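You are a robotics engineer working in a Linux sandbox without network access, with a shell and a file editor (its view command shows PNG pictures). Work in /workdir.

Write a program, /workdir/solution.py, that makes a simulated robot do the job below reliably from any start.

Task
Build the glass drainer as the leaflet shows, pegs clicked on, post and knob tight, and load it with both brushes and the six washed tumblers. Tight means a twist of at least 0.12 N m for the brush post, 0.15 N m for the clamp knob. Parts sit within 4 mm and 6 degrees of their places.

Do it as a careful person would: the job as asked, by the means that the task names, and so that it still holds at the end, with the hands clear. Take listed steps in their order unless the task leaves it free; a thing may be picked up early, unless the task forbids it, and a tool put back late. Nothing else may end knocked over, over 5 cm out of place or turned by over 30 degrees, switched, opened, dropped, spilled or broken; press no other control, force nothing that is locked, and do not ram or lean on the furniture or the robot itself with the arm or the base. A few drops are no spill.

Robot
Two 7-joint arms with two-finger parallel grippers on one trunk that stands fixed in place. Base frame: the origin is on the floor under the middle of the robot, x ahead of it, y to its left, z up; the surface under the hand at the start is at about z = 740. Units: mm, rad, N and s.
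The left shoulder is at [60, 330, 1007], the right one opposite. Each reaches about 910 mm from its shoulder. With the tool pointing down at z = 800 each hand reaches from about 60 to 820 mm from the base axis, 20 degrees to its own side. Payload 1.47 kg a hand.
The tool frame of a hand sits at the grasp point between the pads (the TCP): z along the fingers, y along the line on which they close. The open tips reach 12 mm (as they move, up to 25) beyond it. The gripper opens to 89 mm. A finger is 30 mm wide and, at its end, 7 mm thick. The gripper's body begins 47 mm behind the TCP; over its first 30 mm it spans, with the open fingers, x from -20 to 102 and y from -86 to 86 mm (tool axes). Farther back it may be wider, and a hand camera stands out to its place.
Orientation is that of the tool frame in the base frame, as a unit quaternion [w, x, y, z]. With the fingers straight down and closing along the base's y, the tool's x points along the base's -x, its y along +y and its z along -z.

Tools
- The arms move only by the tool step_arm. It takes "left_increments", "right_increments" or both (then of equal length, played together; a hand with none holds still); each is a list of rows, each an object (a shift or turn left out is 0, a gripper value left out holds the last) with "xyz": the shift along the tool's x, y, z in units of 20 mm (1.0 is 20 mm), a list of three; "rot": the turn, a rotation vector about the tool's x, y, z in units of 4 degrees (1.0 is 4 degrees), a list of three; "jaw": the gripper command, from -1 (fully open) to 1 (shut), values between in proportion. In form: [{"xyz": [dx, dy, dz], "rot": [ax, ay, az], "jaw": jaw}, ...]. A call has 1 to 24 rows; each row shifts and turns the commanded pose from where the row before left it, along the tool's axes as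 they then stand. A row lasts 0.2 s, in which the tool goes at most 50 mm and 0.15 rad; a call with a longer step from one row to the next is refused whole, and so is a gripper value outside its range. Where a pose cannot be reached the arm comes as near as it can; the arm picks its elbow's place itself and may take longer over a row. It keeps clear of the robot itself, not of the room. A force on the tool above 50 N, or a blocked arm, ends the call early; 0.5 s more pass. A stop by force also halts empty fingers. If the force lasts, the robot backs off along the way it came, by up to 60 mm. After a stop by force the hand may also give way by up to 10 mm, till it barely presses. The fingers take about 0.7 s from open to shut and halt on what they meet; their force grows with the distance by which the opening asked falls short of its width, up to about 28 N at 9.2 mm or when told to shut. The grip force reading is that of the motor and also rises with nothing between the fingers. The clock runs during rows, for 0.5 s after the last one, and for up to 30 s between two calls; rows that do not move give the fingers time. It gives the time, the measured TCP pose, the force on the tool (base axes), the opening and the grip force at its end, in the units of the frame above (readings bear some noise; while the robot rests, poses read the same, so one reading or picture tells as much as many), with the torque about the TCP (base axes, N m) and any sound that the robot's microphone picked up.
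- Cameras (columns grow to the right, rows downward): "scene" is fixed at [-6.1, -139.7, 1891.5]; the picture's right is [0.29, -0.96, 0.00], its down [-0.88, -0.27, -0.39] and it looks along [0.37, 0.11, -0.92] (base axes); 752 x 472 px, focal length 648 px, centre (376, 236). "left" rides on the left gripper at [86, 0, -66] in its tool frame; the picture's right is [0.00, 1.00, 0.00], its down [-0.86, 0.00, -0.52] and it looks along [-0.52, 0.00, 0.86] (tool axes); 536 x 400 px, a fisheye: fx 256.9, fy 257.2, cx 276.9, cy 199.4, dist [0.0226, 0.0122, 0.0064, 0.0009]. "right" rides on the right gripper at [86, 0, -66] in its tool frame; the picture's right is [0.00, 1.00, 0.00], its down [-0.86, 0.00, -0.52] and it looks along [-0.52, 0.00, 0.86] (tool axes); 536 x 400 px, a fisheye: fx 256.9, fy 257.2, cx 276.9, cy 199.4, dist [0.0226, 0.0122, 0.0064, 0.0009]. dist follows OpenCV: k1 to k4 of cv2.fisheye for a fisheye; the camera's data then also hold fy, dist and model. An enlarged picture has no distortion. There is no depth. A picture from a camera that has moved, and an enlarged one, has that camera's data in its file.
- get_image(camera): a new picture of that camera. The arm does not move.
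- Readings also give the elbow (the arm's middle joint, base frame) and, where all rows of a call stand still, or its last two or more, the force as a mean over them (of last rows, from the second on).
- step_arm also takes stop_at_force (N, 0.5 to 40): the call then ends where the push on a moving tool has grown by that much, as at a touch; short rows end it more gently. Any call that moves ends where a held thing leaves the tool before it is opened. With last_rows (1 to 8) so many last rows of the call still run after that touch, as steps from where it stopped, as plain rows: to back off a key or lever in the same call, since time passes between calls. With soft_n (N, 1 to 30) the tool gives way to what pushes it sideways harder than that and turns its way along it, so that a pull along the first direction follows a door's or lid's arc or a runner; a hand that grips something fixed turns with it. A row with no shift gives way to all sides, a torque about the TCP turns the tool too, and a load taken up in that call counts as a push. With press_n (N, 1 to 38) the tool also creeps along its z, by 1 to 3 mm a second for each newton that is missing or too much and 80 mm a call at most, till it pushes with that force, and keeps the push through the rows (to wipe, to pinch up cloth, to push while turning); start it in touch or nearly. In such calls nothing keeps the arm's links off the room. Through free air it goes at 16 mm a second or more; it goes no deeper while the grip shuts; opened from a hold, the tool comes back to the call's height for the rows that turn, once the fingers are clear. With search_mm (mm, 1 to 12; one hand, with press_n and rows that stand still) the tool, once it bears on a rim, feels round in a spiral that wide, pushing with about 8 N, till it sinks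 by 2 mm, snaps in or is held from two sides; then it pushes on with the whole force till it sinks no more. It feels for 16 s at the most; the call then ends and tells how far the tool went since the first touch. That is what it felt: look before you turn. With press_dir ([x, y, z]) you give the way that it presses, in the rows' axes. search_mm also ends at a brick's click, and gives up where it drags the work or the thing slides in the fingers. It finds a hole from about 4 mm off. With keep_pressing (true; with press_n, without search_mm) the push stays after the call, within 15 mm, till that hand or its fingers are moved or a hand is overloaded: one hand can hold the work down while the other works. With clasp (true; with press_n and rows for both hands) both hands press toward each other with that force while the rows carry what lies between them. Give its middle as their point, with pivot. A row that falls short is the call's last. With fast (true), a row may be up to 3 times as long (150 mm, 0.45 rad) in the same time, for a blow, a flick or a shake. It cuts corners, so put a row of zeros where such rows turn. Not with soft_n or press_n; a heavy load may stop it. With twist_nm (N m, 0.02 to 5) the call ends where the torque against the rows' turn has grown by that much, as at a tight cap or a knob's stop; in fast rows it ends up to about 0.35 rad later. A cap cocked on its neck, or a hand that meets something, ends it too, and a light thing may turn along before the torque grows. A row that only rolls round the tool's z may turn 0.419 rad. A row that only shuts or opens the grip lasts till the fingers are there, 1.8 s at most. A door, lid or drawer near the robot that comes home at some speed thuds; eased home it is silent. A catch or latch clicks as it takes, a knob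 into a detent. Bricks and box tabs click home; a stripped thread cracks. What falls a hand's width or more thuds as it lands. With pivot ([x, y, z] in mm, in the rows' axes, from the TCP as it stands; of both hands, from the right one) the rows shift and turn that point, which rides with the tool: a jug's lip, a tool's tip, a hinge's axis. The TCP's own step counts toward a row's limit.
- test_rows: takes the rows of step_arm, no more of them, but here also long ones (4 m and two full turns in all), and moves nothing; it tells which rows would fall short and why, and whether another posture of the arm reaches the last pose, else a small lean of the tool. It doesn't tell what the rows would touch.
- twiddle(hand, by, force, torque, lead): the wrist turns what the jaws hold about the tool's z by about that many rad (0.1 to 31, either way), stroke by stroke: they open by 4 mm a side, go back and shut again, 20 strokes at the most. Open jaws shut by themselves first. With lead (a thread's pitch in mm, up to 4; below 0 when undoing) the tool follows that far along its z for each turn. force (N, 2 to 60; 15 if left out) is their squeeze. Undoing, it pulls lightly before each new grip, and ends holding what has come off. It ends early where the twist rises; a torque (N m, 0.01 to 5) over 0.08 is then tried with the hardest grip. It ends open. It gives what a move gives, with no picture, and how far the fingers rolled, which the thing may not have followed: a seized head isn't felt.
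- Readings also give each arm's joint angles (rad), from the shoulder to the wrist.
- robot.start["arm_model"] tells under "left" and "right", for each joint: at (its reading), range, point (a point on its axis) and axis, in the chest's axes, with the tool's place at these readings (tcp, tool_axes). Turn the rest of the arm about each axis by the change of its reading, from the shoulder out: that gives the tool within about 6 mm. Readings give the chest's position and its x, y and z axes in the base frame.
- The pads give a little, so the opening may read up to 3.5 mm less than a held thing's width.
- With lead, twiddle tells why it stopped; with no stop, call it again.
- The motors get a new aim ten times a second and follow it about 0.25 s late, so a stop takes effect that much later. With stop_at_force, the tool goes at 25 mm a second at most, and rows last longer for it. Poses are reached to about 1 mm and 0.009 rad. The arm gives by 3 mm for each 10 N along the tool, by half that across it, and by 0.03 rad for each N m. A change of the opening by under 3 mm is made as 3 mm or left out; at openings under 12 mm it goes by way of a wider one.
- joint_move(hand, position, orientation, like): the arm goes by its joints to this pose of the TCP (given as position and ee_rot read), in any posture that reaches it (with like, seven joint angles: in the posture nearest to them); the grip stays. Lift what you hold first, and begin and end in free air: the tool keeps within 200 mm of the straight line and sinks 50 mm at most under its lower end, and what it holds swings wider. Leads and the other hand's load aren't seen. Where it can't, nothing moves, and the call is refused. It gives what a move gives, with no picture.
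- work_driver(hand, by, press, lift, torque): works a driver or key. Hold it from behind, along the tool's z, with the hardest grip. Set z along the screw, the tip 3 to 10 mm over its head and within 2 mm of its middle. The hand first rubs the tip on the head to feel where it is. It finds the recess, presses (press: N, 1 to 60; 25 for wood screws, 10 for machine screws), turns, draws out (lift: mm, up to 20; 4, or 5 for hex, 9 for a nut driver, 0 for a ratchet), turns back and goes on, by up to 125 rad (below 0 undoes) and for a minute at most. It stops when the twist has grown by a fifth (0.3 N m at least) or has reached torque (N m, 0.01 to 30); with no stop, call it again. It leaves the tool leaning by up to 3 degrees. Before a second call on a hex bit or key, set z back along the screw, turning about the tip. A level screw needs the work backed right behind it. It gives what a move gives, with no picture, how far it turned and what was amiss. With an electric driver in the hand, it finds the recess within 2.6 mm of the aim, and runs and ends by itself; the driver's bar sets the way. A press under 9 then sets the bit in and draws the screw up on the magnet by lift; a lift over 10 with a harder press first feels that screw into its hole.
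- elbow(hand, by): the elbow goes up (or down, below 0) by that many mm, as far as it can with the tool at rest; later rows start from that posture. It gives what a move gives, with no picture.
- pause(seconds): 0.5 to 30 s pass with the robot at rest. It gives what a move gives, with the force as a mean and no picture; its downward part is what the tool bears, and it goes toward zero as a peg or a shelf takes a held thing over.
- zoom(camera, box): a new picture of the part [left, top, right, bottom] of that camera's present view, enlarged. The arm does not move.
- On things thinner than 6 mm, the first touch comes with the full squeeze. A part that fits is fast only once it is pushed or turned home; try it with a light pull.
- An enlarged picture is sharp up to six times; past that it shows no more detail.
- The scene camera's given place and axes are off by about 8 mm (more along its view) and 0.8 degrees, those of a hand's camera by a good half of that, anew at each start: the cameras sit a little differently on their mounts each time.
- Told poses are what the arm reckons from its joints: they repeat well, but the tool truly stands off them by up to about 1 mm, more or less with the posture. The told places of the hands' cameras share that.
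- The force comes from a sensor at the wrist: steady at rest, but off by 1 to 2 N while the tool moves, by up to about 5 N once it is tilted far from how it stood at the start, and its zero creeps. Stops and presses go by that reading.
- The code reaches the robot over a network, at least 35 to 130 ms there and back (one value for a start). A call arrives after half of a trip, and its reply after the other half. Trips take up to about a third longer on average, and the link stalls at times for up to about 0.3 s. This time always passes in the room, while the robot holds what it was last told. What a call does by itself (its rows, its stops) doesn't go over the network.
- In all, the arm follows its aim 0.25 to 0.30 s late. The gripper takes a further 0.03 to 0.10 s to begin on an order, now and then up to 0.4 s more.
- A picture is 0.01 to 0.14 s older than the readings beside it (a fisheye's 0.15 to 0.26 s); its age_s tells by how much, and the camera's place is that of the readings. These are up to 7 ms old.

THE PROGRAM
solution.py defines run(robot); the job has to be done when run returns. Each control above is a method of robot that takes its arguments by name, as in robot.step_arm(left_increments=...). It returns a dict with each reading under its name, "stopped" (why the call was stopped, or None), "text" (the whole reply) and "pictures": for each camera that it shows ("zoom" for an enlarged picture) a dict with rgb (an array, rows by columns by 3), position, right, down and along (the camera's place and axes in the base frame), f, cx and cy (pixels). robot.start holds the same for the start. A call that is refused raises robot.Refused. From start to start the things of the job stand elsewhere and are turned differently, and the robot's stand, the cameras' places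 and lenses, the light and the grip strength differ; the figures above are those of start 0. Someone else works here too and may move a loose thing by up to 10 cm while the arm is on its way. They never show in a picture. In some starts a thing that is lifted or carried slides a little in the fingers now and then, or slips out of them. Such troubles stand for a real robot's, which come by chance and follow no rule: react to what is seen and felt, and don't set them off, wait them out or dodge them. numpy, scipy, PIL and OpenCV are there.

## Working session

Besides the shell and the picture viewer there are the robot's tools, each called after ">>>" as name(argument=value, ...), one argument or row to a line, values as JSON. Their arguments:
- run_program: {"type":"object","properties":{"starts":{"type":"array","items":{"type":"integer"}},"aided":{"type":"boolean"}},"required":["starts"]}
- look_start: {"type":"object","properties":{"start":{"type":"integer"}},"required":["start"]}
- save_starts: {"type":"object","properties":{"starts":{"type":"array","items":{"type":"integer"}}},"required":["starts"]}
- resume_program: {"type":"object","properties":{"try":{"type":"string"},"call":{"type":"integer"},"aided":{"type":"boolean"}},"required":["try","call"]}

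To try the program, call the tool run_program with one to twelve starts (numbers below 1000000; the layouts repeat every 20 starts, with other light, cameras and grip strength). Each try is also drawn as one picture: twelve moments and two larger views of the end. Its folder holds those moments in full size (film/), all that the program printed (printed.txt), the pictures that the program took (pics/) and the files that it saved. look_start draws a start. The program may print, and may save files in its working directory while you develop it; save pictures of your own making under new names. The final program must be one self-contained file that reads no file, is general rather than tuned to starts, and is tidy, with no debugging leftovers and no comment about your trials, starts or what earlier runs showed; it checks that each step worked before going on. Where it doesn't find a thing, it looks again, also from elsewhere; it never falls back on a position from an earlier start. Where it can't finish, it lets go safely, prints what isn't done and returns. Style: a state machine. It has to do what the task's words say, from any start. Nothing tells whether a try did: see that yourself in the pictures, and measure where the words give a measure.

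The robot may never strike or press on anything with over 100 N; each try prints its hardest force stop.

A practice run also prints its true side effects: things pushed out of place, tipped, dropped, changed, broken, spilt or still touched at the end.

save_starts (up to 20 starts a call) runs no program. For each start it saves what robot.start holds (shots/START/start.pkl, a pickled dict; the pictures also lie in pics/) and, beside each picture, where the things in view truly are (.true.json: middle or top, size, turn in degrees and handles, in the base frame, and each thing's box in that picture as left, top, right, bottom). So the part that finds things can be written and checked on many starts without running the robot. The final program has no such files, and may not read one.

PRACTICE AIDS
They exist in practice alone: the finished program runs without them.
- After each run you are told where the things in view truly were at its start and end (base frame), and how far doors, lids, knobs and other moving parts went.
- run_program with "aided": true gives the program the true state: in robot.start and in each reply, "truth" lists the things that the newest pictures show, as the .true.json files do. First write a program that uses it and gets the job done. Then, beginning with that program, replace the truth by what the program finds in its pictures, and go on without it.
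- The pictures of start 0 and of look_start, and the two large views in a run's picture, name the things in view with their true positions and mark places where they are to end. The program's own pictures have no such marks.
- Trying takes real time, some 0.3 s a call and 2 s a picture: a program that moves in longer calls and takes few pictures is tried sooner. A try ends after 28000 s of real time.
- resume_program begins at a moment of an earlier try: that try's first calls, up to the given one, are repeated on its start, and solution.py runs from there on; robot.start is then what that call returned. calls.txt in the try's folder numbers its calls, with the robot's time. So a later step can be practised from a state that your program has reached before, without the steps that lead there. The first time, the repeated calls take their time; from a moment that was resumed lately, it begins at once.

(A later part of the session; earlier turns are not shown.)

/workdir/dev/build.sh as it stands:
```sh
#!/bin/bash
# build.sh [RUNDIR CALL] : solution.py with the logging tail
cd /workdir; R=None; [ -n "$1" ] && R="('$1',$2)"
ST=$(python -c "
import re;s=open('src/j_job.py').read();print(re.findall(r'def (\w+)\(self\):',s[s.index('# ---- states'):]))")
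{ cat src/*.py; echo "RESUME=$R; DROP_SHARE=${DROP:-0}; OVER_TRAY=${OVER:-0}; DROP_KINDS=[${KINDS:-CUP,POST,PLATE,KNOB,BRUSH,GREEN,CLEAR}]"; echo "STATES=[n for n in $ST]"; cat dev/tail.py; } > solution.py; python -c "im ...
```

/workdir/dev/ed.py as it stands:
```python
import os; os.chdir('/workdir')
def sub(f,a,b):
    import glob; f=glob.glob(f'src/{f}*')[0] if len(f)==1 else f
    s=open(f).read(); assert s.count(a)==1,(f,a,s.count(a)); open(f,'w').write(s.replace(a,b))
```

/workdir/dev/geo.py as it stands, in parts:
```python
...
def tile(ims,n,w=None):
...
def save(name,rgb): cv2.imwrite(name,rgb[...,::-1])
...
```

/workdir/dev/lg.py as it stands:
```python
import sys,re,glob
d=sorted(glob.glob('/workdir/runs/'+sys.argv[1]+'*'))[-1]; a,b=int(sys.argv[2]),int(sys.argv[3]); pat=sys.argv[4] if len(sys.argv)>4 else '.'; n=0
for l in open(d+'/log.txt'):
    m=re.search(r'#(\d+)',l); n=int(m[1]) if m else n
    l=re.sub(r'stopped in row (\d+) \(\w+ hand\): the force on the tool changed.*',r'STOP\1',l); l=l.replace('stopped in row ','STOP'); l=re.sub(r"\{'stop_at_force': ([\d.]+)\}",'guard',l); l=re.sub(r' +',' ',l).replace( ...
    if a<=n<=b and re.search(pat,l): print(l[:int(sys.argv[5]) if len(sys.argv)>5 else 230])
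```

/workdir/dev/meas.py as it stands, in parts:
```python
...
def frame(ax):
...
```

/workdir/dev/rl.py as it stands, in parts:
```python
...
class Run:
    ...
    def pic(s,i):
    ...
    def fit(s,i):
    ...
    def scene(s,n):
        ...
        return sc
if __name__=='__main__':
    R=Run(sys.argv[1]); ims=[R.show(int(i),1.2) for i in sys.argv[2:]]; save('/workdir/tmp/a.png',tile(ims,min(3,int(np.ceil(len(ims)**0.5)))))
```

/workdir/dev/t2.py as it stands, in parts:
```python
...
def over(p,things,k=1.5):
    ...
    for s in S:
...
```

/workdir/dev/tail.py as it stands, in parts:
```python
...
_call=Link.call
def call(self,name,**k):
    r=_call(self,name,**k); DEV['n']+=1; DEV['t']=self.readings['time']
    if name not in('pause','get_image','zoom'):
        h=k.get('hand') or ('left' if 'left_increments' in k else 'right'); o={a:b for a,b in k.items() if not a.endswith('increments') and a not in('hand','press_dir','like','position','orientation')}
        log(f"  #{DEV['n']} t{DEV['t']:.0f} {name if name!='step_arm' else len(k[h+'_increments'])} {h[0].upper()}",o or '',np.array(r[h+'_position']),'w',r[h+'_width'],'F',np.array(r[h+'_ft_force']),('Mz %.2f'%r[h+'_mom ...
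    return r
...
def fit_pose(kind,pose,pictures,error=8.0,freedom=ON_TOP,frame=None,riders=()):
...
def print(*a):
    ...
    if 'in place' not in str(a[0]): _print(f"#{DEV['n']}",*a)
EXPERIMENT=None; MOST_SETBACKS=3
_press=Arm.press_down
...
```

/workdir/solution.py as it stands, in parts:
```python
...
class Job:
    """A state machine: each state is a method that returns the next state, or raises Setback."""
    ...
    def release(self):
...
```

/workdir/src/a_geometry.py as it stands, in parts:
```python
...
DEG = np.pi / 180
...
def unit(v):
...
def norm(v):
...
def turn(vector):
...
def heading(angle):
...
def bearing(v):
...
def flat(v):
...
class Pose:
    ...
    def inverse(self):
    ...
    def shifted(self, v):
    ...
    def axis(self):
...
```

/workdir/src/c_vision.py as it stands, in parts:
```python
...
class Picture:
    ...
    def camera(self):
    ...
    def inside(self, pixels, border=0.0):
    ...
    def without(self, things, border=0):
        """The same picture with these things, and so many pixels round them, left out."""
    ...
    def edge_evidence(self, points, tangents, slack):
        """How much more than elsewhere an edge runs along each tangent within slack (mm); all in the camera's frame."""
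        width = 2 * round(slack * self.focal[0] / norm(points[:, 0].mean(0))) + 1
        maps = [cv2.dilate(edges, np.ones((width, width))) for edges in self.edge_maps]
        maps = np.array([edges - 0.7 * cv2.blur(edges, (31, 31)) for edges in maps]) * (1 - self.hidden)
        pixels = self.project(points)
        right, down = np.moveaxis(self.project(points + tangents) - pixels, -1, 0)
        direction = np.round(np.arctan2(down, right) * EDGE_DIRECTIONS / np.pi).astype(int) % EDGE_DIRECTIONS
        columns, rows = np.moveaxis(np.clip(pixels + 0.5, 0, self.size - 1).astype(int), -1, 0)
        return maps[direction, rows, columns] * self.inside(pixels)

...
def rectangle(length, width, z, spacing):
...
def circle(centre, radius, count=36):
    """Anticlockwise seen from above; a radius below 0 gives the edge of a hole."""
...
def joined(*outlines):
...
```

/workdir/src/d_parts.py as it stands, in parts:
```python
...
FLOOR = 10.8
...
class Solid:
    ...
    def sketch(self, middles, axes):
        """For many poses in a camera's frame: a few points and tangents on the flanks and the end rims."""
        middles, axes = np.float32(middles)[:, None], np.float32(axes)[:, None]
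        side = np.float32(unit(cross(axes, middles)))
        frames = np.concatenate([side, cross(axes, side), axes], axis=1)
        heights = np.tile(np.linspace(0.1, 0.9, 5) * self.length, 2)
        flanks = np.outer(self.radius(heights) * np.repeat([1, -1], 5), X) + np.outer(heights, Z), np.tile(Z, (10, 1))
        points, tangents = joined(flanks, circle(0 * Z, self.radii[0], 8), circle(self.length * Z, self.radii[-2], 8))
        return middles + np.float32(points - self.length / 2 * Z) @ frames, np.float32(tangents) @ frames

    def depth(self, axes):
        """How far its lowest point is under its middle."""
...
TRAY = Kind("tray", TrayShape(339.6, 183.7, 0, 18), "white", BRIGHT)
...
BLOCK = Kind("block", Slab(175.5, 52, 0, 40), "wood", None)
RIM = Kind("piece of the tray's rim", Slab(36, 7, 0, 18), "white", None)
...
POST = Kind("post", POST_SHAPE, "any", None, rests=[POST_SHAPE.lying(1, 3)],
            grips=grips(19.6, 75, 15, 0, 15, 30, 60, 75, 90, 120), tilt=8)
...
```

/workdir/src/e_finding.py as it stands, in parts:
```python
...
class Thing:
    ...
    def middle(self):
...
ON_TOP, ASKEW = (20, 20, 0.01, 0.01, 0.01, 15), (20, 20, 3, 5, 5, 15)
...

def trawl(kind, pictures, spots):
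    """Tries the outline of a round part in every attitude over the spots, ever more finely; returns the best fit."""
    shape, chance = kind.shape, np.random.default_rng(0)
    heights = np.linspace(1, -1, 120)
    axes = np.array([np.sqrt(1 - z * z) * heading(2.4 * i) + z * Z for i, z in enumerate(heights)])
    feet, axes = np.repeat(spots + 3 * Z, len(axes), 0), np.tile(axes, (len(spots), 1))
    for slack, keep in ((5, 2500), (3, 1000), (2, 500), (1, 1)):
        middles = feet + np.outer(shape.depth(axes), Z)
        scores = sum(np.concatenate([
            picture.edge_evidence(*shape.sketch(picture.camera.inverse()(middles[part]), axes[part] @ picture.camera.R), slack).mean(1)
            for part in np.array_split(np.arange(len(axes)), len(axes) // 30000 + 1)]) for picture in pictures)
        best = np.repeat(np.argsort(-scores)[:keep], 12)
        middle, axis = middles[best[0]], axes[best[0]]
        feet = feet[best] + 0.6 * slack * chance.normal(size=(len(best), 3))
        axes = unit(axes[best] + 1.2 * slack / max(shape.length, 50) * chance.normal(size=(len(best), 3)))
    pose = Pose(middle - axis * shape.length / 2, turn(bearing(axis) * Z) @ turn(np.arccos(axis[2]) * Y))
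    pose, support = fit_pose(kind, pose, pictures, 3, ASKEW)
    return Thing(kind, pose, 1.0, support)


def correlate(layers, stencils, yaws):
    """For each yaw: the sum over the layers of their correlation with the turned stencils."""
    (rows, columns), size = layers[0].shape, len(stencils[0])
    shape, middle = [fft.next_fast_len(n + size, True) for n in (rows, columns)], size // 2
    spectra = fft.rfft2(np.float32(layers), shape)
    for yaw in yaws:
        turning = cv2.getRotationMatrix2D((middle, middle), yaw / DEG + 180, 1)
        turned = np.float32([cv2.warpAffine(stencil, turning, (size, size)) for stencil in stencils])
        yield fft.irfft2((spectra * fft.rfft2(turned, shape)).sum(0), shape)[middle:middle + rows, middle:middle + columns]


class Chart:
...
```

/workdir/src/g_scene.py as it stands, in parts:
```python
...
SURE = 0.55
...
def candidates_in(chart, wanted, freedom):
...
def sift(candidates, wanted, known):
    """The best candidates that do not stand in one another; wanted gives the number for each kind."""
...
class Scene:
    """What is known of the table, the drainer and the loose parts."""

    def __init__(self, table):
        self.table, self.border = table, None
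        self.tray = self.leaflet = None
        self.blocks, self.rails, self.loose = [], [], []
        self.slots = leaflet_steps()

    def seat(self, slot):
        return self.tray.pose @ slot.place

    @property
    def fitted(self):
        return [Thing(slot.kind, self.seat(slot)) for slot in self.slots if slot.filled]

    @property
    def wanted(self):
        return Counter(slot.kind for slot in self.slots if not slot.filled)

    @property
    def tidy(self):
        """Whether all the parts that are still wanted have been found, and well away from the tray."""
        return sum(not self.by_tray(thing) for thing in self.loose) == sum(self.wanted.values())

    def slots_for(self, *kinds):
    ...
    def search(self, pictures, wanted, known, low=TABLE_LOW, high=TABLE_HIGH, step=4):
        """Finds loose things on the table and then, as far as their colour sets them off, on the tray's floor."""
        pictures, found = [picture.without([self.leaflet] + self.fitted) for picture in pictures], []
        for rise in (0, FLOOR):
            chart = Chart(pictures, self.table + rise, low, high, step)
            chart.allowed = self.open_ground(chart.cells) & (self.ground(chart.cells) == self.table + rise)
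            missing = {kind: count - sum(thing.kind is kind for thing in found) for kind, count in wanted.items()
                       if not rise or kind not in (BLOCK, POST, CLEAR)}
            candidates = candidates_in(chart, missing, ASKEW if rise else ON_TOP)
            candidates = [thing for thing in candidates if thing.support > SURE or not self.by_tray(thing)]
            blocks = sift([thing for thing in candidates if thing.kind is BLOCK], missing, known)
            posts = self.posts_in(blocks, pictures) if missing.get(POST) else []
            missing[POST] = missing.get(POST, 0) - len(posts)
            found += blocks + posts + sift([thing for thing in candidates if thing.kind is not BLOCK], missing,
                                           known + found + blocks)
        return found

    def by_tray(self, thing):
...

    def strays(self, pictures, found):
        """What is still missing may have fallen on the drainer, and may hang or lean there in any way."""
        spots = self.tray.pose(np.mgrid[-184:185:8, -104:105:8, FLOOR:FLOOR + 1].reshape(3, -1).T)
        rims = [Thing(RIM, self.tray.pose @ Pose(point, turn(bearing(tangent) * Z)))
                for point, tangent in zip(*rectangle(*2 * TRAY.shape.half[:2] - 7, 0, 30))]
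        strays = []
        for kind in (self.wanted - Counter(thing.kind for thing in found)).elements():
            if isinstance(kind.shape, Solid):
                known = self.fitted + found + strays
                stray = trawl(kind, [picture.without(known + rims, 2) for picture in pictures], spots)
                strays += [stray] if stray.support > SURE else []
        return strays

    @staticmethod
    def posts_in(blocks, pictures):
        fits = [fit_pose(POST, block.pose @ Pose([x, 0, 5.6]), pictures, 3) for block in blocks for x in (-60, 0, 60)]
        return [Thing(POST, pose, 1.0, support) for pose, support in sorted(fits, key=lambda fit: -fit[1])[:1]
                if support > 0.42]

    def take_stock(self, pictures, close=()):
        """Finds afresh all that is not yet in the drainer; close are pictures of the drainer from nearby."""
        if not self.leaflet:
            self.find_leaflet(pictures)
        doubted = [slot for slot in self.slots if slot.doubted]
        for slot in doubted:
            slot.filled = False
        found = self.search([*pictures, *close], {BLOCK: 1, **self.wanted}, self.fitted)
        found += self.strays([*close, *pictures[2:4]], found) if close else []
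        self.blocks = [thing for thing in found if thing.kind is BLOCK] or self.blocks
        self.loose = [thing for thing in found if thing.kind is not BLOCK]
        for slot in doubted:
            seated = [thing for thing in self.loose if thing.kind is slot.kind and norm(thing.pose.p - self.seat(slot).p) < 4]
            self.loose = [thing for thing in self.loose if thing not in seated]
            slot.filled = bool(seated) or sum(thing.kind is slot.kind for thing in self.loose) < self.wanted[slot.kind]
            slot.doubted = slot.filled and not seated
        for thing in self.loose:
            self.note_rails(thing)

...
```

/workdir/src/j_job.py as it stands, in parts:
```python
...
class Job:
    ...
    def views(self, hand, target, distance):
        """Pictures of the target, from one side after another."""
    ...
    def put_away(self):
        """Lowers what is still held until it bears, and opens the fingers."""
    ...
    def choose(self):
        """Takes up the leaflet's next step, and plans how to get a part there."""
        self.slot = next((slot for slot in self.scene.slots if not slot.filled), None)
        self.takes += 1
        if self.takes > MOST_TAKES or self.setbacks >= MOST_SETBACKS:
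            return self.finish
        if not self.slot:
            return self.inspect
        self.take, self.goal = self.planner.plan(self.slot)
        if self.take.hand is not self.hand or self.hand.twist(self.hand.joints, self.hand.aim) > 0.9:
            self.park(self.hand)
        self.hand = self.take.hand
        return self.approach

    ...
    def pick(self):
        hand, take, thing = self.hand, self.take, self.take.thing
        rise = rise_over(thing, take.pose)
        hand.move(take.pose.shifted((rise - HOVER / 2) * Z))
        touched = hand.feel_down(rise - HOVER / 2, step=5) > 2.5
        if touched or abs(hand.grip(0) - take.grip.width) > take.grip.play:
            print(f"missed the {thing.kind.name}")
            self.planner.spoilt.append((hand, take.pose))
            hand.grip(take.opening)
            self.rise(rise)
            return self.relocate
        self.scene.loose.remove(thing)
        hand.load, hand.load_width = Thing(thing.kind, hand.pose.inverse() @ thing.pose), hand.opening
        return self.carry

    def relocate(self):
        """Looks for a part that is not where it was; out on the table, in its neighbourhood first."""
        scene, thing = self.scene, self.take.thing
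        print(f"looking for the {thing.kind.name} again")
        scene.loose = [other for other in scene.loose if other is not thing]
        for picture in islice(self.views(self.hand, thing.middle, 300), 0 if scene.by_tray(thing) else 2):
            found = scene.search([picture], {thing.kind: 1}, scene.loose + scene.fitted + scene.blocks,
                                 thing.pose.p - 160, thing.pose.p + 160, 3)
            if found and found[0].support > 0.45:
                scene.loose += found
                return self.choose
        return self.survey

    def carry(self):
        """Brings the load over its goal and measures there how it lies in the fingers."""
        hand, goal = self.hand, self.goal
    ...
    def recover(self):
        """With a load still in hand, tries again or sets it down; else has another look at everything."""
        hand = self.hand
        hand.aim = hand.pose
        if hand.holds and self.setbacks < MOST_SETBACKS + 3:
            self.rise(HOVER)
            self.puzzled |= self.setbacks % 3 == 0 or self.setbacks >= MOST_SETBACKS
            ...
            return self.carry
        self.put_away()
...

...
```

```bash
cd /workdir/dev; python - <<'E'
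from ed import sub
sub('g','''        self.blocks, self.rails, self.loose = [], [], []
''','''        self.blocks, self.rails, self.loose, self.phantoms = [], [], [], []
''')
sub('g','''    """What is known of the table, the drainer and the loose parts."""''','''    """What is known of the table, the drainer and the loose parts; phantoms are finds that a close look has refuted."""''')
sub('g','''    @property
    def wanted(self):''','''    @property
    def next_slot(self):
        return next((slot for slot in self.slots if not slot.filled), None)

    @property
    def wanted(self):''')
sub('g','[picture.without([self.leaflet] + self.fitted) for picture in pictures], []','[picture.without([self.leaflet] + known) for picture in pictures], []')
sub('g','''            candidates = candidates_in(chart, missing, ASKEW if rise else ON_TOP)
            candidates = [thing for thing in candidates if thing.support > SURE or not self.by_tray(thing)]
''','''            candidates = [thing for thing in candidates_in(chart, missing, ASKEW if rise else ON_TOP) if self.credible(thing)]
''')
sub('g','''    def strays(self, pictures, found):
        """What is still missing may have fallen on the drainer, and may hang or lean there in any way."""
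''','''    def credible(self, thing):
        refuted = any(other.kind is thing.kind and norm(other.middle - thing.middle) < 15 for other in self.phantoms)
        return not refuted and (thing.support > SURE or not self.by_tray(thing))

    def strays(self, pictures, found):
        """Parts that have fallen on the drainer: into the next slot, or anywhere to hang or lean in any way."""
        slot = self.next_slot
        pose, support = fit_pose(slot.kind, self.seat(slot).shifted(slot.catch / 2 * Z), pictures, 4, ASKEW)
        in_slot = support > SURE and norm(flat(pose.p - self.seat(slot).p)) < 4
        strays = [Thing(slot.kind, pose, 1.0, support)] if in_slot else []
''')
sub('g','''        strays = []
        for kind in (self.wanted - Counter(thing.kind for thing in found)).elements():
            if isinstance(kind.shape, Solid):
                known = self.fitted + found + strays
                stray = trawl(kind, [picture.without(known + rims, 2) for picture in pictures], spots)
                strays += [stray] if stray.support > SURE else []
        return strays

    @staticmethod
    def posts_in(blocks, pictures):
        fits = [fit_pose(POST, block.pose @ Pose([x, 0, 5.6]), pictures, 3) for block in blocks for x in (-60, 0, 60)]
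        return [Thing(POST, pose, 1.0, support) for pose, support in sorted(fits, key=lambda fit: -fit[1])[:1]
                if support > 0.42]
''','''        for kind in (self.wanted - Counter(thing.kind for thing in found) | Counter([slot.kind])).elements():
            if isinstance(kind.shape, Solid):
                known = self.fitted + found + strays
                stray = trawl(kind, [picture.without(known + rims, 2) for picture in pictures], spots)
                strays += [stray] if stray.support > SURE else []
        return list(filter(self.credible, strays))

    def posts_in(self, blocks, pictures):
        fits = [fit_pose(POST, block.pose @ Pose([x, 0, 5.6]), pictures, 3) for block in blocks for x in (-60, 0, 60)]
        posts = [Thing(POST, pose, 1.0, support) for pose, support in fits if support > 0.42]
        return sorted(filter(self.credible, posts), key=lambda post: -post.support)[:1]
''')
sub('g','''        found += self.strays([*close, *pictures[2:4]], found) if close else []
        self.blocks = [thing for thing in found if thing.kind is BLOCK] or self.blocks
        self.loose = [thing for thing in found if thing.kind is not BLOCK]
''','''        self.blocks = [thing for thing in found if thing.kind is BLOCK] or self.blocks
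        self.loose = [thing for thing in found if thing.kind is not BLOCK]
        if close and self.next_slot:
            self.loose = sift(self.loose + self.strays([*close, *pictures[2:4]], found), self.wanted, [])
''')
sub('j','''        self.slot = next((slot for slot in self.scene.slots if not slot.filled), None)
''','''        self.slot = self.scene.next_slot
''')
sub('j','''                scene.loose += found
                return self.choose
        return self.survey
''','''                scene.loose += found
                return self.choose
        scene.phantoms.append(thing)
        self.puzzled = True
        return self.survey
''')
sub('j','''        hand.aim = hand.pose
        if hand.holds and''','''        hand.aim, self.scene.phantoms = hand.pose, []
        if hand.holds and''')
sub('j','''        self.scene.loose.remove(thing)
        hand.load,''','''        self.scene.loose.remove(thing)
        self.scene.phantoms = []
        hand.load,''')
sub('dev/tail.py',"    r=_call(self,name,**k); DEV['n']+=1;","    if time.time()-DEV['T0']>LIMIT: raise RuntimeError('dev time limit')\n    r=_call(self,name,**k); DEV['n']+=1;")
sub('dev/tail.py',"MOST_SETBACKS=3","MOST_SETBACKS=5; LIMIT=4200")
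E
cat > s5.py <<'E'
from rl import *
R=Run('037'); S=R.M['snaps']
ids=[i for i,s in enumerate(S) if s['state']=='scour' and 800<s['n']<852]; sc=R.scene(860)
sc.take_stock([R.pic(i) for i in ids[:8]],[R.pic(i) for i in ids[8:]])
print([(t.kind.name,t.pose.p.round(),round(t.support,2)) for t in sc.loose if t.kind is POST],len(sc.loose),sc.wanted.total())
E
python s5.py
```

```text
[('post', array([488., -87., 757.]), 0.73)] 11 11
```

```bash
cd /workdir/dev; python - <<'E'
from ed import sub
sub('j','''        self.puzzled = True
        return self.survey
''','''        self.puzzled, self.setbacks = True, self.setbacks + 1
        return self.survey
''')
E
cd ..; DROP=1 KINDS=POST,POST,POST bash dev/build.sh 026_start42 307; cat >> solution.py <<'E'
MOST_SETBACKS=12; LIMIT=1500
def tighten(self): self.release(); return None
Job.tighten=tighten
E
```

```text
(no output)
```

>>> resume_program(
  try="026_start42",
  call=307,
)

```text
start 42: the program ran to its end; ended at 1430 s after 467 calls; force stops 0; side effects: none; picture: runs/038_start42/film.png
truly, at the start (base frame, mm): 
truly, at the end (base frame, mm): 
#351 TEST DROP post at [487. -92. 905.]
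#351 setback in carry: test drop
#370 setback in choose: no post is to be had
#392 looking for the post again
#443 setback in choose: no post is to be had
#466 looking for the post again
#472 looking for the post again
#478 looking for the post again
#487 missed the post
#489 looking for the post again
#541 looking for the post again
#550 looking for the post again
#595 setback in choose: no post is to be had
#619 looking for the post again
#635 setback in choose: no post is to be had
#657 looking for the post again
#708 setback in choose: no post is to be had
#732 looking for the post again
#738 looking for the post again
#754 setback in choose: no post is to be had
#772 setback in choose: no post is to be had
#774 not done: 1 x post, 1 x plate, 1 x knob, 2 x brush, 3 x green tumbler, 3 x clear tumbler
calls 774 sim 1430 real 1355
```

```bash
cd /workdir; python dev/lg.py 038 345 640 "== s[uc]|!!|found|plan|fit [0-9]* post|missed" 400 | sed 's/\(gre\|cle\|bru\|kno\|pla\|blo\)_\?([^)]*):[0-9./]*//g; s/  */ /g' | cut -c1-150; cd dev; python - <<'E'
from rl import *
R=Run('038'); S=R.M['snaps']; ids=[i for i,s in enumerate(S) if s['state']=='scour' and s['n']<445]; print(ids); sc=R.scene(445)
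ims=[over(R.pic(i),[t for t in sc.loose if t.kind is POST],1.5)[:480,90:730] for i in ids[8:11]+ids[1:2]]
save('/workdir/tmp/a.png',tile(ims,2))
E
```

```text
!! setback test drop
== survey #352 t658 real123 post
 found pos(926,211,740):0.52/0.36 
!! setback no post is to be had
== survey #370 t681 real169 post
 found pos(417,-330,746):1.00/0.44 
 plan right pitch 0 [416.8 -329.8 745.6] -> [488.2 -85.7 751.3] slot
 fit 13 post pic25 e10 sup 0.28 tool-d [13.6 1.2 -0.] mid [13.6 1.2 -0.] rot [-0. -0. -0.1] at [430.3 -331.5 745.6]
== survey #398 t740 real258 post
 found pos(434,-276,746):1.00/0.51 
== scour #416 t764 real307 post
 fit 18 post pic44 e4 sup 0.44 tool-d [3. 7.9 0.8] mid [2.4 6.9 0.7] rot [2. 0.5 -17.3] at [484.4 -94.6 755.8]
 found pos(930,207,740):0.52/0.36 
!! setback no post is to be had
== survey #443 t814 real388 post
 found pos(417,-329,746):1.00/0.46 
 plan right pitch 0 [417. -329.5 745.6] -> [488.2 -85.7 751.3] slot
 fit 20 post pic55 e10 sup 0.26 tool-d [13.4 1.6 0.1] mid [13.4 1.6 0.1] rot [-0. -0. 0.1] at [430.3 -331.7 745.6]
 plan right pitch 0 [448.5 -330.9 740.] -> [488.2 -85.7 751.3] slot
 fit 21 post pic57 e10 sup 0.37 tool-d [5.2 2.9 0.] mid [5.2 2.9 0.] rot [-0. 0. -0.4] at [453.7 -333.8 740.]
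 plan right pitch 0 [482.8 -237.3 740.] -> [488.2 -85.7 751.3] slot
 fit 22 post pic59 e10 sup 0.24 tool-d [-0.2 -1.2 0.] mid [-0.2 -1.2 0.] rot [0. -0. -0.3] at [482.3 -236.1 740.]
 plan right pitch 0 [500.7 -133.9 740.] -> [488.2 -85.7 751.3] slot
 fit 23 post pic61 e10 sup 0.47 tool-d [6.6 1.1 0.] mid [6.6 1.1 0.] rot [-0. 0. 1.1] at [503. -140.1 740.]
>> missed the post
== survey #489 t912 real513 post
 found pos(433,-275,746):1.00/0.58 
== scour #509 t936 real562 post
 fit 28 post pic78 e4 sup 0.48 tool-d [4. 11.1 4.] mid [3.8 11.1 4.] rot [0.1 0.2 -0.9] at [483.7 -98.2 752.5]
 found pos(433,-275,746):1.00/0.44 
 plan right pitch 0 [433.4 -274.7 745.6] -> [487.3 -86.7 750.3] slot
 fit 29 post pic81 e10 sup 0.23 tool-d [4.1 1.2 -0.] mid [4.1 1.2 -0.] rot [-0. -0. -0.2] at [437.7 -274.9 745.6]
 plan right pitch 0 [413.5 -136.9 740.] -> [487.3 -86.7 750.3] slot
 fit 30 post pic84 e10 sup 0.26 tool-d [9.7 -8.9 0.] mid [9.7 -8.9 0.] rot [0. 0. -1.2] at [417.3 -124.3 740.]
== survey #550 t1030 real704 post
 found pos(417,-329,746):1.00/0.45 
== scour #569 t1054 real749 post
 fit 35 post pic101 e4 sup 0.46 tool-d [3.9 8.9 3.8] mid [3.8 9.6 3.8] rot [1.6 0.1 -5.3] at [485.1 -96.4 753.1]
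 found 
!! setback no post is to be had
== survey #595 t1098 real835 post
 found pos(434,-275,746):1.00/0.55 
 plan right pitch 0 [433.9 -274.9 745.6] -> [488.3 -85.7 751.6] slot
 fit 37 post pic112 e10 sup 0.24 tool-d [3.3 1.2 -0.] mid [3.3 1.2 -0.] rot [-0. 0. -0.3] at [437.4 -275.4 745.6]
 plan right pitch 0 [523.9 -175.3 740.] -> [550. -280. 740.] table
!! setback no post is to be had
== survey #635 t1181 real981 post
[36, 37, 38, 39, 40, 41, 42, 43, 44, 45, 46]
```

View /workdir/tmp/a.png

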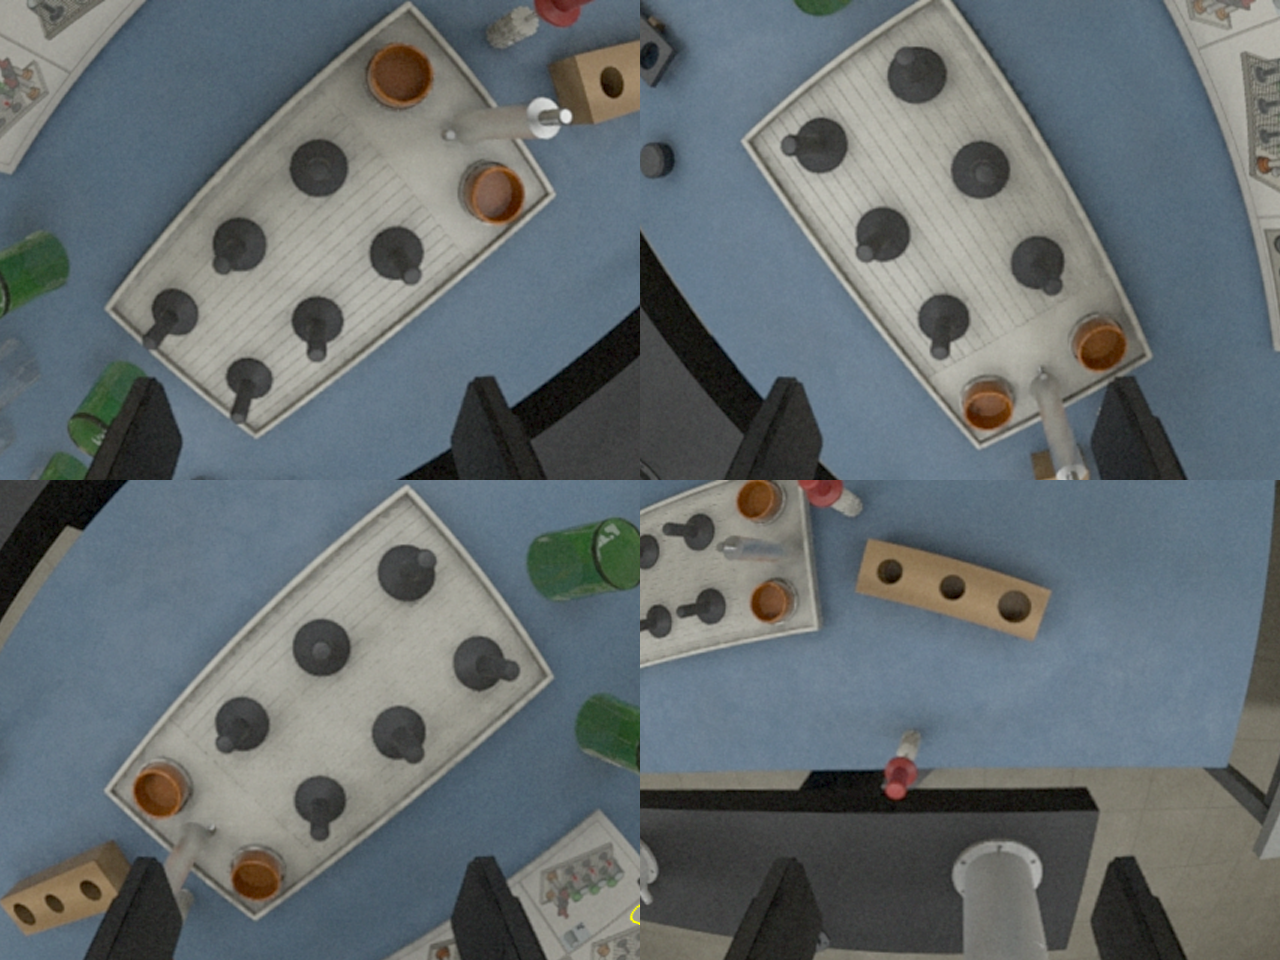

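```bash
cd /workdir/dev; cat > s6.py <<'E'
from rl import *
import time
def sets():
    for r,lo,hi in (('037',800,852),('038',416,445),('038',509,541)):
        R=Run(r); S=R.M['snaps']; ids=[i for i,s in enumerate(S) if s['state']=='scour' and lo<s['n']<hi]; sc=R.scene(hi+5); sc.loose=[t for t in sc.loose if t.kind is not POST]
        P=[R.pic(i) for i in ids]; yield r,sc,P[:8],P[8:]
if __name__=='__main__':
  for r,sc,P,C in sets():
    pics=C+P[2:4]; sl=sc.next_slot
    q,s=fit_pose(POST,sc.seat(sl).shifted(3*Z),pics,18); q,s=fit_pose(POST,q,pics,3,ASKEW); print(r,'true',sc.tray.pose.inverse()(q.p),s,[round(fit_pose(POST,q,[p],1,[.01]*6)[1],2) for p in pics])
    rims = [Thing(RIM, sc.tray.pose @ Pose(point, turn(bearing(tangent) * Z))) for point, tangent in zip(*rectangle(*2 * TRAY.shape.half[:2] - 7, 0, 30))]
    M=[p.without(sc.fitted+sc.loose+sc.blocks+rims,2) for p in pics]
    def score(t,slack): return [round(float(p.edge_evidence(*POST.shape.sketch(p.camera.inverse()(t.middle[None]),t.pose.axis[None]@p.camera.R),slack).mean()),2) for p in M]
    spots = sc.tray.pose(np.mgrid[-184:185:8, -104:105:8, FLOOR:FLOOR + 1].reshape(3, -1).T)
    t=trawl(POST,M,spots); T=Thing(POST,q)
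    print('  masked sup',fit_pose(POST,q,M,3,ASKEW)[1],'best',sc.tray.pose.inverse()(t.middle).round(),t.pose.axis,t.support)
    for s in (5,3,1): print('  ',s,score(T,s),score(t,s))
    if r=='037': save('/workdir/tmp/a.png',tile([np.uint8(np.dstack([np.max(p.edge_maps,0)*255,p.rgb[...,1]*.6,p.hidden*90])) for p in M[:4]],2))
E
python s6.py
```

```text
037 true [125.22   0.42  17.03] 0.7304062265849586 [0.68, 0.74, 0.85, 0.76, 0.74]
  masked sup 0.6889636237237315 best [122.  32.  23.] [-1.   -0.02 -0.06] 0.4196963464863806
   5 [0.29, 0.22, 0.2, 0.28, 0.49] [0.14, 0.1, 0.22, 0.05, -0.02]
   3 [0.35, 0.22, 0.21, 0.19, 0.52] [0.14, 0.1, 0.28, 0.05, -0.01]
   1 [0.41, 0.2, 0.21, 0.14, 0.5] [0.14, 0.08, 0.28, 0.0, 0.0]
038 true [142.84  -5.17  11.65] 0.7786347941494521 [0.81, 0.93, 0.75, 0.84, 0.5]
  masked sup 0.7188008174346926 best [120.  31.  24.] [-1.    0.04 -0.03] 0.369864150480685
   5 [0.21, 0.15, 0.12, 0.18, 0.49] [0.05, 0.12, 0.27, 0.08, 0.14]
   3 [0.24, 0.19, 0.12, 0.16, 0.5] [0.07, 0.12, 0.27, 0.04, 0.1]
   1 [0.25, 0.22, 0.14, 0.18, 0.46] [0.08, 0.13, 0.27, -0.01, 0.1]
038 true [142.2   -5.3   11.36] 0.7468668618441828 [0.81, 0.85, 0.64, 0.9, 0.39]
  masked sup 0.713387425367876 best [126.  28.  26.] [-0.99 -0.06 -0.12] 0.36049515255691633
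   5 [0.22, 0.15, 0.09, 0.2, 0.53] [0.11, 0.01, 0.14, 0.06, 0.09]
   3 [0.23, 0.19, 0.07, 0.23, 0.53] [0.07, 0.02, 0.06, 0.06, 0.11]
   1 [0.27, 0.22, 0.08, 0.21, 0.33] [0.06, 0.02, 0.02, 0.06, 0.04]
```

View /workdir/tmp/a.png

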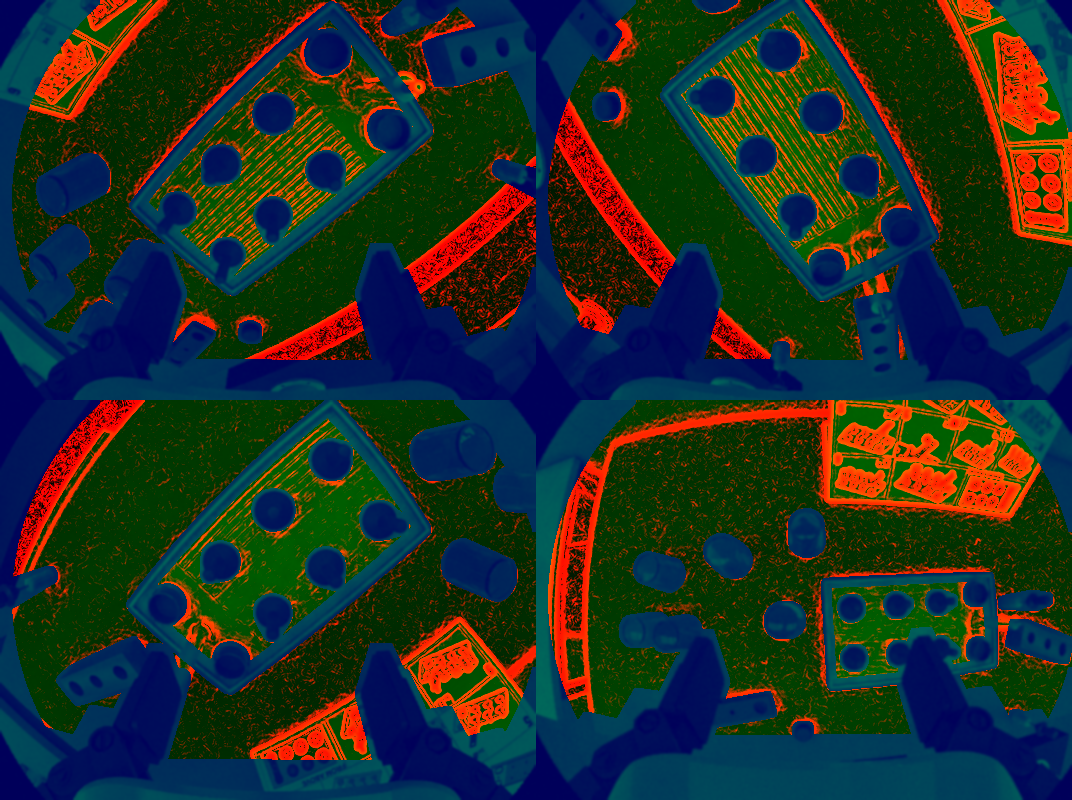

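```bash
cd /workdir/dev; cat > s7.py <<'E'
from s6 import *
for r,sc,P,C in sets():
    pics=C+P[2:4]; sl=sc.next_slot
    q,s=fit_pose(POST,sc.seat(sl).shifted(3*Z),pics,18); q,s=fit_pose(POST,q,pics,3,ASKEW); T=Thing(POST,q)
    rims = [Thing(RIM, sc.tray.pose @ Pose(point, turn(bearing(tangent) * Z))) for point, tangent in zip(*rectangle(*2 * TRAY.shape.half[:2] - 7, 0, 30))]
    pictures=[p.without(sc.fitted+sc.loose+sc.blocks+rims,2) for p in pics]
    spots = sc.tray.pose(np.mgrid[-184:185:8, -104:105:8, FLOOR:FLOOR + 1].reshape(3, -1).T)
    shape, chance = POST.shape, np.random.default_rng(0)
    heights = np.linspace(1, -1, 120)
    axes = np.array([np.sqrt(1 - z * z) * heading(2.4 * i) + z * Z for i, z in enumerate(heights)])
    feet, axes = np.repeat(spots + 3 * Z, len(axes), 0), np.tile(axes, (len(spots), 1))
    for slack, keep in ((5, 2500), (3, 1000), (2, 500), (1, 1)):
        middles = feet + np.outer(shape.depth(axes), Z)
        scores = sum(np.concatenate([picture.edge_evidence(*shape.sketch(picture.camera.inverse()(middles[part]), axes[part] @ picture.camera.R), slack).mean(1) for part in np.array_split(np.arange(len(axes)), len(axes) // 30000 + 1)]) for picture in pictures)
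        o=np.argsort(-scores); near=(np.linalg.norm(middles[o]-T.middle,axis=1)<10)&(axes[o]@q.axis>0.98)
        print(r,slack,'top',scores[o[0]].round(2),sc.tray.pose.inverse()(middles[o[0]]).round(),axes[o[0]],'true rank',np.flatnonzero(near)[:3],scores[o[near]][:2])
        best = np.repeat(o[:keep], 12)
        feet = feet[best] + 0.6 * slack * chance.normal(size=(len(best), 3))
        axes = unit(axes[best] + 1.2 * slack / max(shape.length, 50) * chance.normal(size=(len(best), 3)))
E
python s7.py
```

```text
037 5 top 1.96 [96. 40. 28.] [-0.97 -0.23  0.01] true rank [53 60 94] [1.38 1.37]
037 3 top 2.09 [123.  38.  25.] [-1.    0.01 -0.07] true rank [112 117 135] [1.55 1.54]
037 2 top 2.1 [126.  38.  24.] [-1.    0.05 -0.04] true rank [316 419 503] [1.57 1.52]
037 1 top 2.12 [126.  36.  23.] [-1.    0.02 -0.07] true rank [2374 2508 3038] [1.34 1.32]
038 5 top 1.96 [104.  40.  28.] [-0.97 -0.23  0.01] true rank [223 530 872] [1.28 1.18]
038 3 top 2.06 [106.  38.  27.] [-0.99 -0.16  0.01] true rank [515 576 824] [1.43 1.42]
038 2 top 2.14 [125.  35.  28.] [-0.99 -0.05 -0.13] true rank [1072 1102 1877] [1.53 1.52]
038 1 top 2.2 [119.  37.  23.] [-1.   -0.   -0.05] true rank [] []
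038 5 top 1.93 [96. 40. 28.] [-0.97 -0.23  0.01] true rank [187 189 962] [1.3 1.3]
038 3 top 2.01 [113.  36.  38.] [-0.97 -0.11 -0.21] true rank [ 63 149 226] [1.7  1.57]
038 2 top 2.17 [127.  35.  27.] [-0.99 -0.01 -0.12] true rank [512 749 764] [1.64 1.57]
038 1 top 2.16 [127.  35.  27.] [-0.99 -0.04 -0.12] true rank [] []
```

```bash
cd /workdir/dev; python - <<'E'
from ed import sub
s=open('src/e_finding.py').read(); a=s.index('def trawl'); b=s.index('def correlate')
s=s[:a]+'''def trawl(kind, pictures, spots):
    """Tries the outline of a round part in every attitude over the spots, follows up the best leads and gives the best fit."""
    shape, chance = kind.shape, np.random.default_rng(0)

    def evidence(middles, axes, slack):
        return sum(picture.edge_evidence(*shape.sketch(picture.camera.inverse()(middles), axes @ picture.camera.R), slack)
                   for picture in pictures)

    def follow(middle, axis):
        for slack in (5, 3, 2, 1):
            middles = middle + 0.6 * slack * chance.normal(size=(600, 3))
            axes = unit(axis + 1.2 * slack / max(shape.length, 50) * chance.normal(size=(600, 3)))
            best = evidence(middles, axes, slack).argmax()
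            middle, axis = middles[best], axes[best]
        pose = Pose(middle - axis * shape.length / 2, turn(bearing(axis) * Z) @ turn(np.arccos(axis[2]) * Y))
        pose, support = fit_pose(kind, pose, pictures, 3, ASKEW)
        return Thing(kind, pose, 1.0, support)

    axes = np.array([np.sqrt(1 - z * z) * heading(2.4 * i) + z * Z for i, z in enumerate(np.linspace(1, -1, 120))])
    middles = (spots[:, None] + np.outer(shape.depth(axes) + 3, Z)).reshape(-1, 3)
    axes = np.tile(axes, (len(spots), 1))
    scores = np.concatenate([evidence(middles[part], axes[part], 5) for part in np.array_split(np.arange(len(axes)), 6)])
    leads = []
    for _ in range(10):
        best = scores.argmax()
        leads.append(follow(middles[best], axes[best]))
        scores[np.linalg.norm(middles - middles[best], axis=1) + 40 * np.linalg.norm(axes - axes[best], axis=1) < 30] = -np.inf
    return max(leads, key=lambda lead: lead.support)


'''+s[b:]
open('src/e_finding.py','w').write(s)
sub('c','''        """How much more than elsewhere an edge runs along each tangent within slack (mm); all in the camera's frame."""''','''        """For many outlines in the camera's frame: how much more than elsewhere edges run along them, within slack (mm)."""''')
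sub('c','''        return maps[direction, rows, columns] * self.inside(pixels)''','''        return (maps[direction, rows, columns] * self.inside(pixels)).mean(1)''')
sub('d','''        points, tangents = joined(flanks, circle(0 * Z, self.radii[0], 8), circle(self.length * Z, self.radii[-2], 8))
''','''        ends = [circle(height * Z, radius, max(3, int(radius / 3))) for radius, height in self.profile[[0, -1]]]
        points, tangents = joined(flanks, *ends)
''')
E
cat > s8.py <<'E'
from s6 import *
if sys.argv[1]=='a':
    for r,sc,P,C in sets():
        t0=time.time(); sc.take_stock(P,C); print(r,[(sc.tray.pose.inverse()(t.pose.p).round(),round(t.pose.axis[2],2),round(t.support,2)) for t in sc.loose if t.kind is POST],len(sc.loose),sc.wanted.total(),f'{time.time()-t0:.0f}s',flush=True)
for r in sys.argv[2:]:
    R=Run(r)
    if r=='030': sc=R.scene(709); P=[R.pic(i) for i in range(42,50)]; C=[R.pic(i) for i in (50,51)]
    else: sc=R.scene(9999); P=[R.pic(i) for i in R.M['data']]; P,C=P[:8],P[8:]
    t0=time.time(); sc.take_stock(P,C); print(r,len(sc.loose),sc.wanted.total(),f'{time.time()-t0:.0f}s')
    for t in sc.loose:
        if sc.by_tray(t) or not t.upright: print('   ',t.kind.name,sc.tray.pose.inverse()(t.middle).round(),'tilt',round(np.arccos(t.pose.axis[2])/DEG),f'{t.score:.2f} {t.support:.2f}',flush=True)
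E
export OMP_NUM_THREADS=1; (python s8.py a 030 034 > ../tmp/o1.txt 2>&1 & python s8.py b 031 032 033 > ../tmp/o2.txt 2>&1; wait); cat ../tmp/o[12].txt
```

```text
037 [(array([125.,   0.,  17.]), np.float64(1.0), 0.73)] 11 11 36s
038 [(array([141.,  -4.,  14.]), np.float64(1.0), 0.62)] 11 11 28s
038 [(array([139.,  -5.,  13.]), np.float64(0.99), 0.58)] 11 11 28s
030 3 3 17s
    clear tumbler [-147.  -49.   63.] tilt 43 1.00 0.84
034 8 8 27s
    brush [-35. -75.  73.] tilt 0 0.77 0.79
    brush [76. 58. 72.] tilt 0 0.75 0.71
031 6 6 60s
    clear tumbler [-129.  -45.   53.] tilt 1 1.00 0.88
    clear tumbler [-94.   4.  50.] tilt 1 1.00 0.78
    clear tumbler [ 181. -213.   27.] tilt 94 0.54 0.77
032 6 6 69s
    clear tumbler [-48. -40.  53.] tilt 0 1.00 0.82
    clear tumbler [-166.  -31.   64.] tilt 3 1.00 0.75
    clear tumbler [-5. 25. 40.] tilt 90 1.00 0.69
033 6 6 38s
    clear tumbler [ 72. -14.  40.] tilt 92 1.00 0.80
    green tumbler [-85.   1.  52.] tilt 0 0.66 0.87
    green tumbler [-123.   47.   52.] tilt 0 0.39 0.76
```

```bash
cd /workdir/dev; python - <<'E'
from ed import sub
sub('e','''        pose, support = fit_pose(kind, pose, pictures, 3, ASKEW)
        return Thing(kind, pose, 1.0, support)
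''','''        return fit_pose(kind, pose, pictures, 3, ASKEW)
''')
sub('e','''    return max(leads, key=lambda lead: lead.support)
''','''    pose, support = fit_pose(kind, max(leads, key=lambda lead: lead[1])[0], pictures, 3, ASKEW)
    return Thing(kind, pose, 1.0, support)
''')
sub('e','''            middles = middle + 0.6 * slack * chance.normal(size=(600, 3))
''','''            middles = middle + slack * chance.normal(size=(600, 3)) * [0.6, 0.6, 0.4]
''')
sub('j','''        for picture in islice(self.views(self.hand, thing.middle, 300), 0 if scene.by_tray(thing) else 2):
''','''        plain = thing.kind is not POST and not scene.by_tray(thing)
        for picture in islice(self.views(self.hand, thing.middle, 300), 2 if plain else 0):
''')
sub('j','''"""Looks for a part that is not where it was; out on the table, in its neighbourhood first."""''','''"""Looks for a part that is not where it was; in its neighbourhood first, if one picture is enough to tell it."""''')
sub('j','''        self.put_away()
        return self.survey if self.setbacks < MOST_SETBACKS else self.finish
''','''        self.put_away()
        self.puzzled |= self.setbacks > 1
        return self.survey if self.setbacks < MOST_SETBACKS else self.finish
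''')
E
export OMP_NUM_THREADS=1; (python s8.py a 030 034 > ../tmp/o1.txt 2>&1 & python s8.py b 031 032 033 > ../tmp/o2.txt 2>&1; wait); cat ../tmp/o[12].txt
```

```text
037 [(array([125.,   0.,  17.]), np.float64(1.0), 0.73)] 11 11 22s
038 [(array([142.,  -5.,  12.]), np.float64(1.0), 0.76)] 11 11 17s
038 [(array([310., -63.,   6.]), np.float64(1.0), 0.44)] 11 11 15s
030 3 3 10s
    clear tumbler [-147.  -48.   65.] tilt 41 1.00 0.83
034 8 8 15s
    brush [-35. -75.  73.] tilt 0 0.77 0.79
    brush [76. 58. 72.] tilt 0 0.75 0.71
031 6 6 39s
    clear tumbler [-129.  -44.   53.] tilt 0 1.00 0.89
    clear tumbler [-95.   5.  53.] tilt 1 1.00 0.83
    clear tumbler [ 181. -213.   27.] tilt 94 0.54 0.77
032 6 6 39s
    clear tumbler [-48. -40.  53.] tilt 1 1.00 0.81
    clear tumbler [-5. 25. 40.] tilt 91 1.00 0.70
    clear tumbler [-172.  -35.   59.] tilt 7 1.00 0.64
033 6 6 23s
    clear tumbler [ 71. -15.  45.] tilt 78 1.00 0.66
    green tumbler [-85.   1.  52.] tilt 0 0.66 0.87
    green tumbler [-123.   47.   52.] tilt 0 0.39 0.76
```

```bash
cd /workdir/dev; python - <<'E'
from ed import sub
sub('e','''        for slack in (5, 3, 2, 1):
            middles = middle + slack * chance.normal(size=(600, 3)) * [0.6, 0.6, 0.4]
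            axes = unit(axis + 1.2 * slack / max(shape.length, 50) * chance.normal(size=(600, 3)))
            best = evidence(middles, axes, slack).argmax()
            middle, axis = middles[best], axes[best]
''','''        for slack in (5, 4, 3, 3, 2, 2, 1):
            middles = middle + slack * chance.normal(size=(1500, 3)) * [0.8, 0.8, 0.5]
            axes = unit(axis + 1.6 * slack / max(shape.length, 50) * chance.normal(size=(1500, 3)))
            best = np.argsort(-evidence(middles, axes, slack))[:12]
            middle, axis = middles[best].mean(0), unit(axes[best].mean(0))
''')
E
export OMP_NUM_THREADS=1; (python s8.py a 030 034 > ../tmp/o1.txt 2>&1 & python s8.py b 031 032 033 > ../tmp/o2.txt 2>&1; wait); cat ../tmp/o[12].txt
```

```text
037 [(array([125.,   0.,  17.]), np.float64(1.0), 0.73)] 11 11 22s
038 [(array([138.,  -4.,  14.]), np.float64(1.0), 0.6)] 11 11 19s
038 [(array([310., -63.,   6.]), np.float64(1.0), 0.44)] 11 11 19s
030 3 3 13s
    clear tumbler [-147.  -48.   65.] tilt 41 1.00 0.84
034 8 8 19s
    brush [-35. -75.  73.] tilt 0 0.77 0.79
    brush [76. 58. 72.] tilt 0 0.75 0.71
031 6 6 43s
    clear tumbler [-129.  -44.   53.] tilt 0 1.00 0.88
    clear tumbler [-95.   5.  53.] tilt 1 1.00 0.84
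    clear tumbler [ 181. -213.   27.] tilt 94 0.54 0.77
032 6 6 57s
    clear tumbler [-48. -40.  53.] tilt 1 1.00 0.82
    clear tumbler [-169.  -32.   62.] tilt 7 1.00 0.78
    clear tumbler [-5. 25. 40.] tilt 91 1.00 0.70
033 6 6 32s
    clear tumbler [ 72. -14.  39.] tilt 95 1.00 0.83
    green tumbler [-85.   1.  52.] tilt 0 0.66 0.87
    green tumbler [-123.   47.   52.] tilt 0 0.39 0.76
```

```bash
cd /workdir/dev; python - <<'E'
from ed import sub
sub('e','''        pose = Pose(middle - axis * shape.length / 2, turn(bearing(axis) * Z) @ turn(np.arccos(axis[2]) * Y))
        return fit_pose(kind, pose, pictures, 3, ASKEW)
''','''        return middle, axis

    def fitted(middle, axis, error):
        pose = Pose(middle - axis * shape.length / 2, turn(bearing(axis) * Z) @ turn(np.arccos(axis[2]) * Y))
        return fit_pose(kind, pose, pictures, error, ASKEW)
''')
sub('e','''        leads.append(follow(middles[best], axes[best]))
''','''        leads += [fitted(middles[best], axes[best], 9), fitted(*follow(middles[best], axes[best]), 3)]
''')
E
export OMP_NUM_THREADS=1; (python s8.py a 030 034 > ../tmp/o1.txt 2>&1 & python s8.py b 031 032 033 > ../tmp/o2.txt 2>&1; wait); cat ../tmp/o[12].txt
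```

```text
037 [(array([125.,   0.,  17.]), np.float64(1.0), 0.73)] 11 11 30s
038 [(array([142.,  -5.,  12.]), np.float64(1.0), 0.74)] 11 11 33s
038 [(array([136.,  -5.,  16.]), np.float64(0.97), 0.62)] 11 11 30s
030 3 3 22s
    clear tumbler [-147.  -48.   65.] tilt 41 1.00 0.84
034 8 8 23s
    brush [-35. -75.  73.] tilt 0 0.77 0.79
    brush [76. 58. 72.] tilt 0 0.75 0.71
031 6 6 67s
    clear tumbler [-129.  -44.   53.] tilt 0 1.00 0.87
    clear tumbler [-95.   5.  53.] tilt 1 1.00 0.84
    clear tumbler [ 181. -213.   27.] tilt 94 0.54 0.77
032 6 6 79s
    clear tumbler [-48. -40.  53.] tilt 1 1.00 0.83
    clear tumbler [-169.  -32.   62.] tilt 7 1.00 0.78
    clear tumbler [-4. 18. 43.] tilt 86 1.00 0.74
033 6 6 34s
    clear tumbler [ 72. -14.  39.] tilt 95 1.00 0.83
    green tumbler [-85.   1.  52.] tilt 0 0.66 0.87
    green tumbler [-123.   47.   52.] tilt 0 0.39 0.76
```

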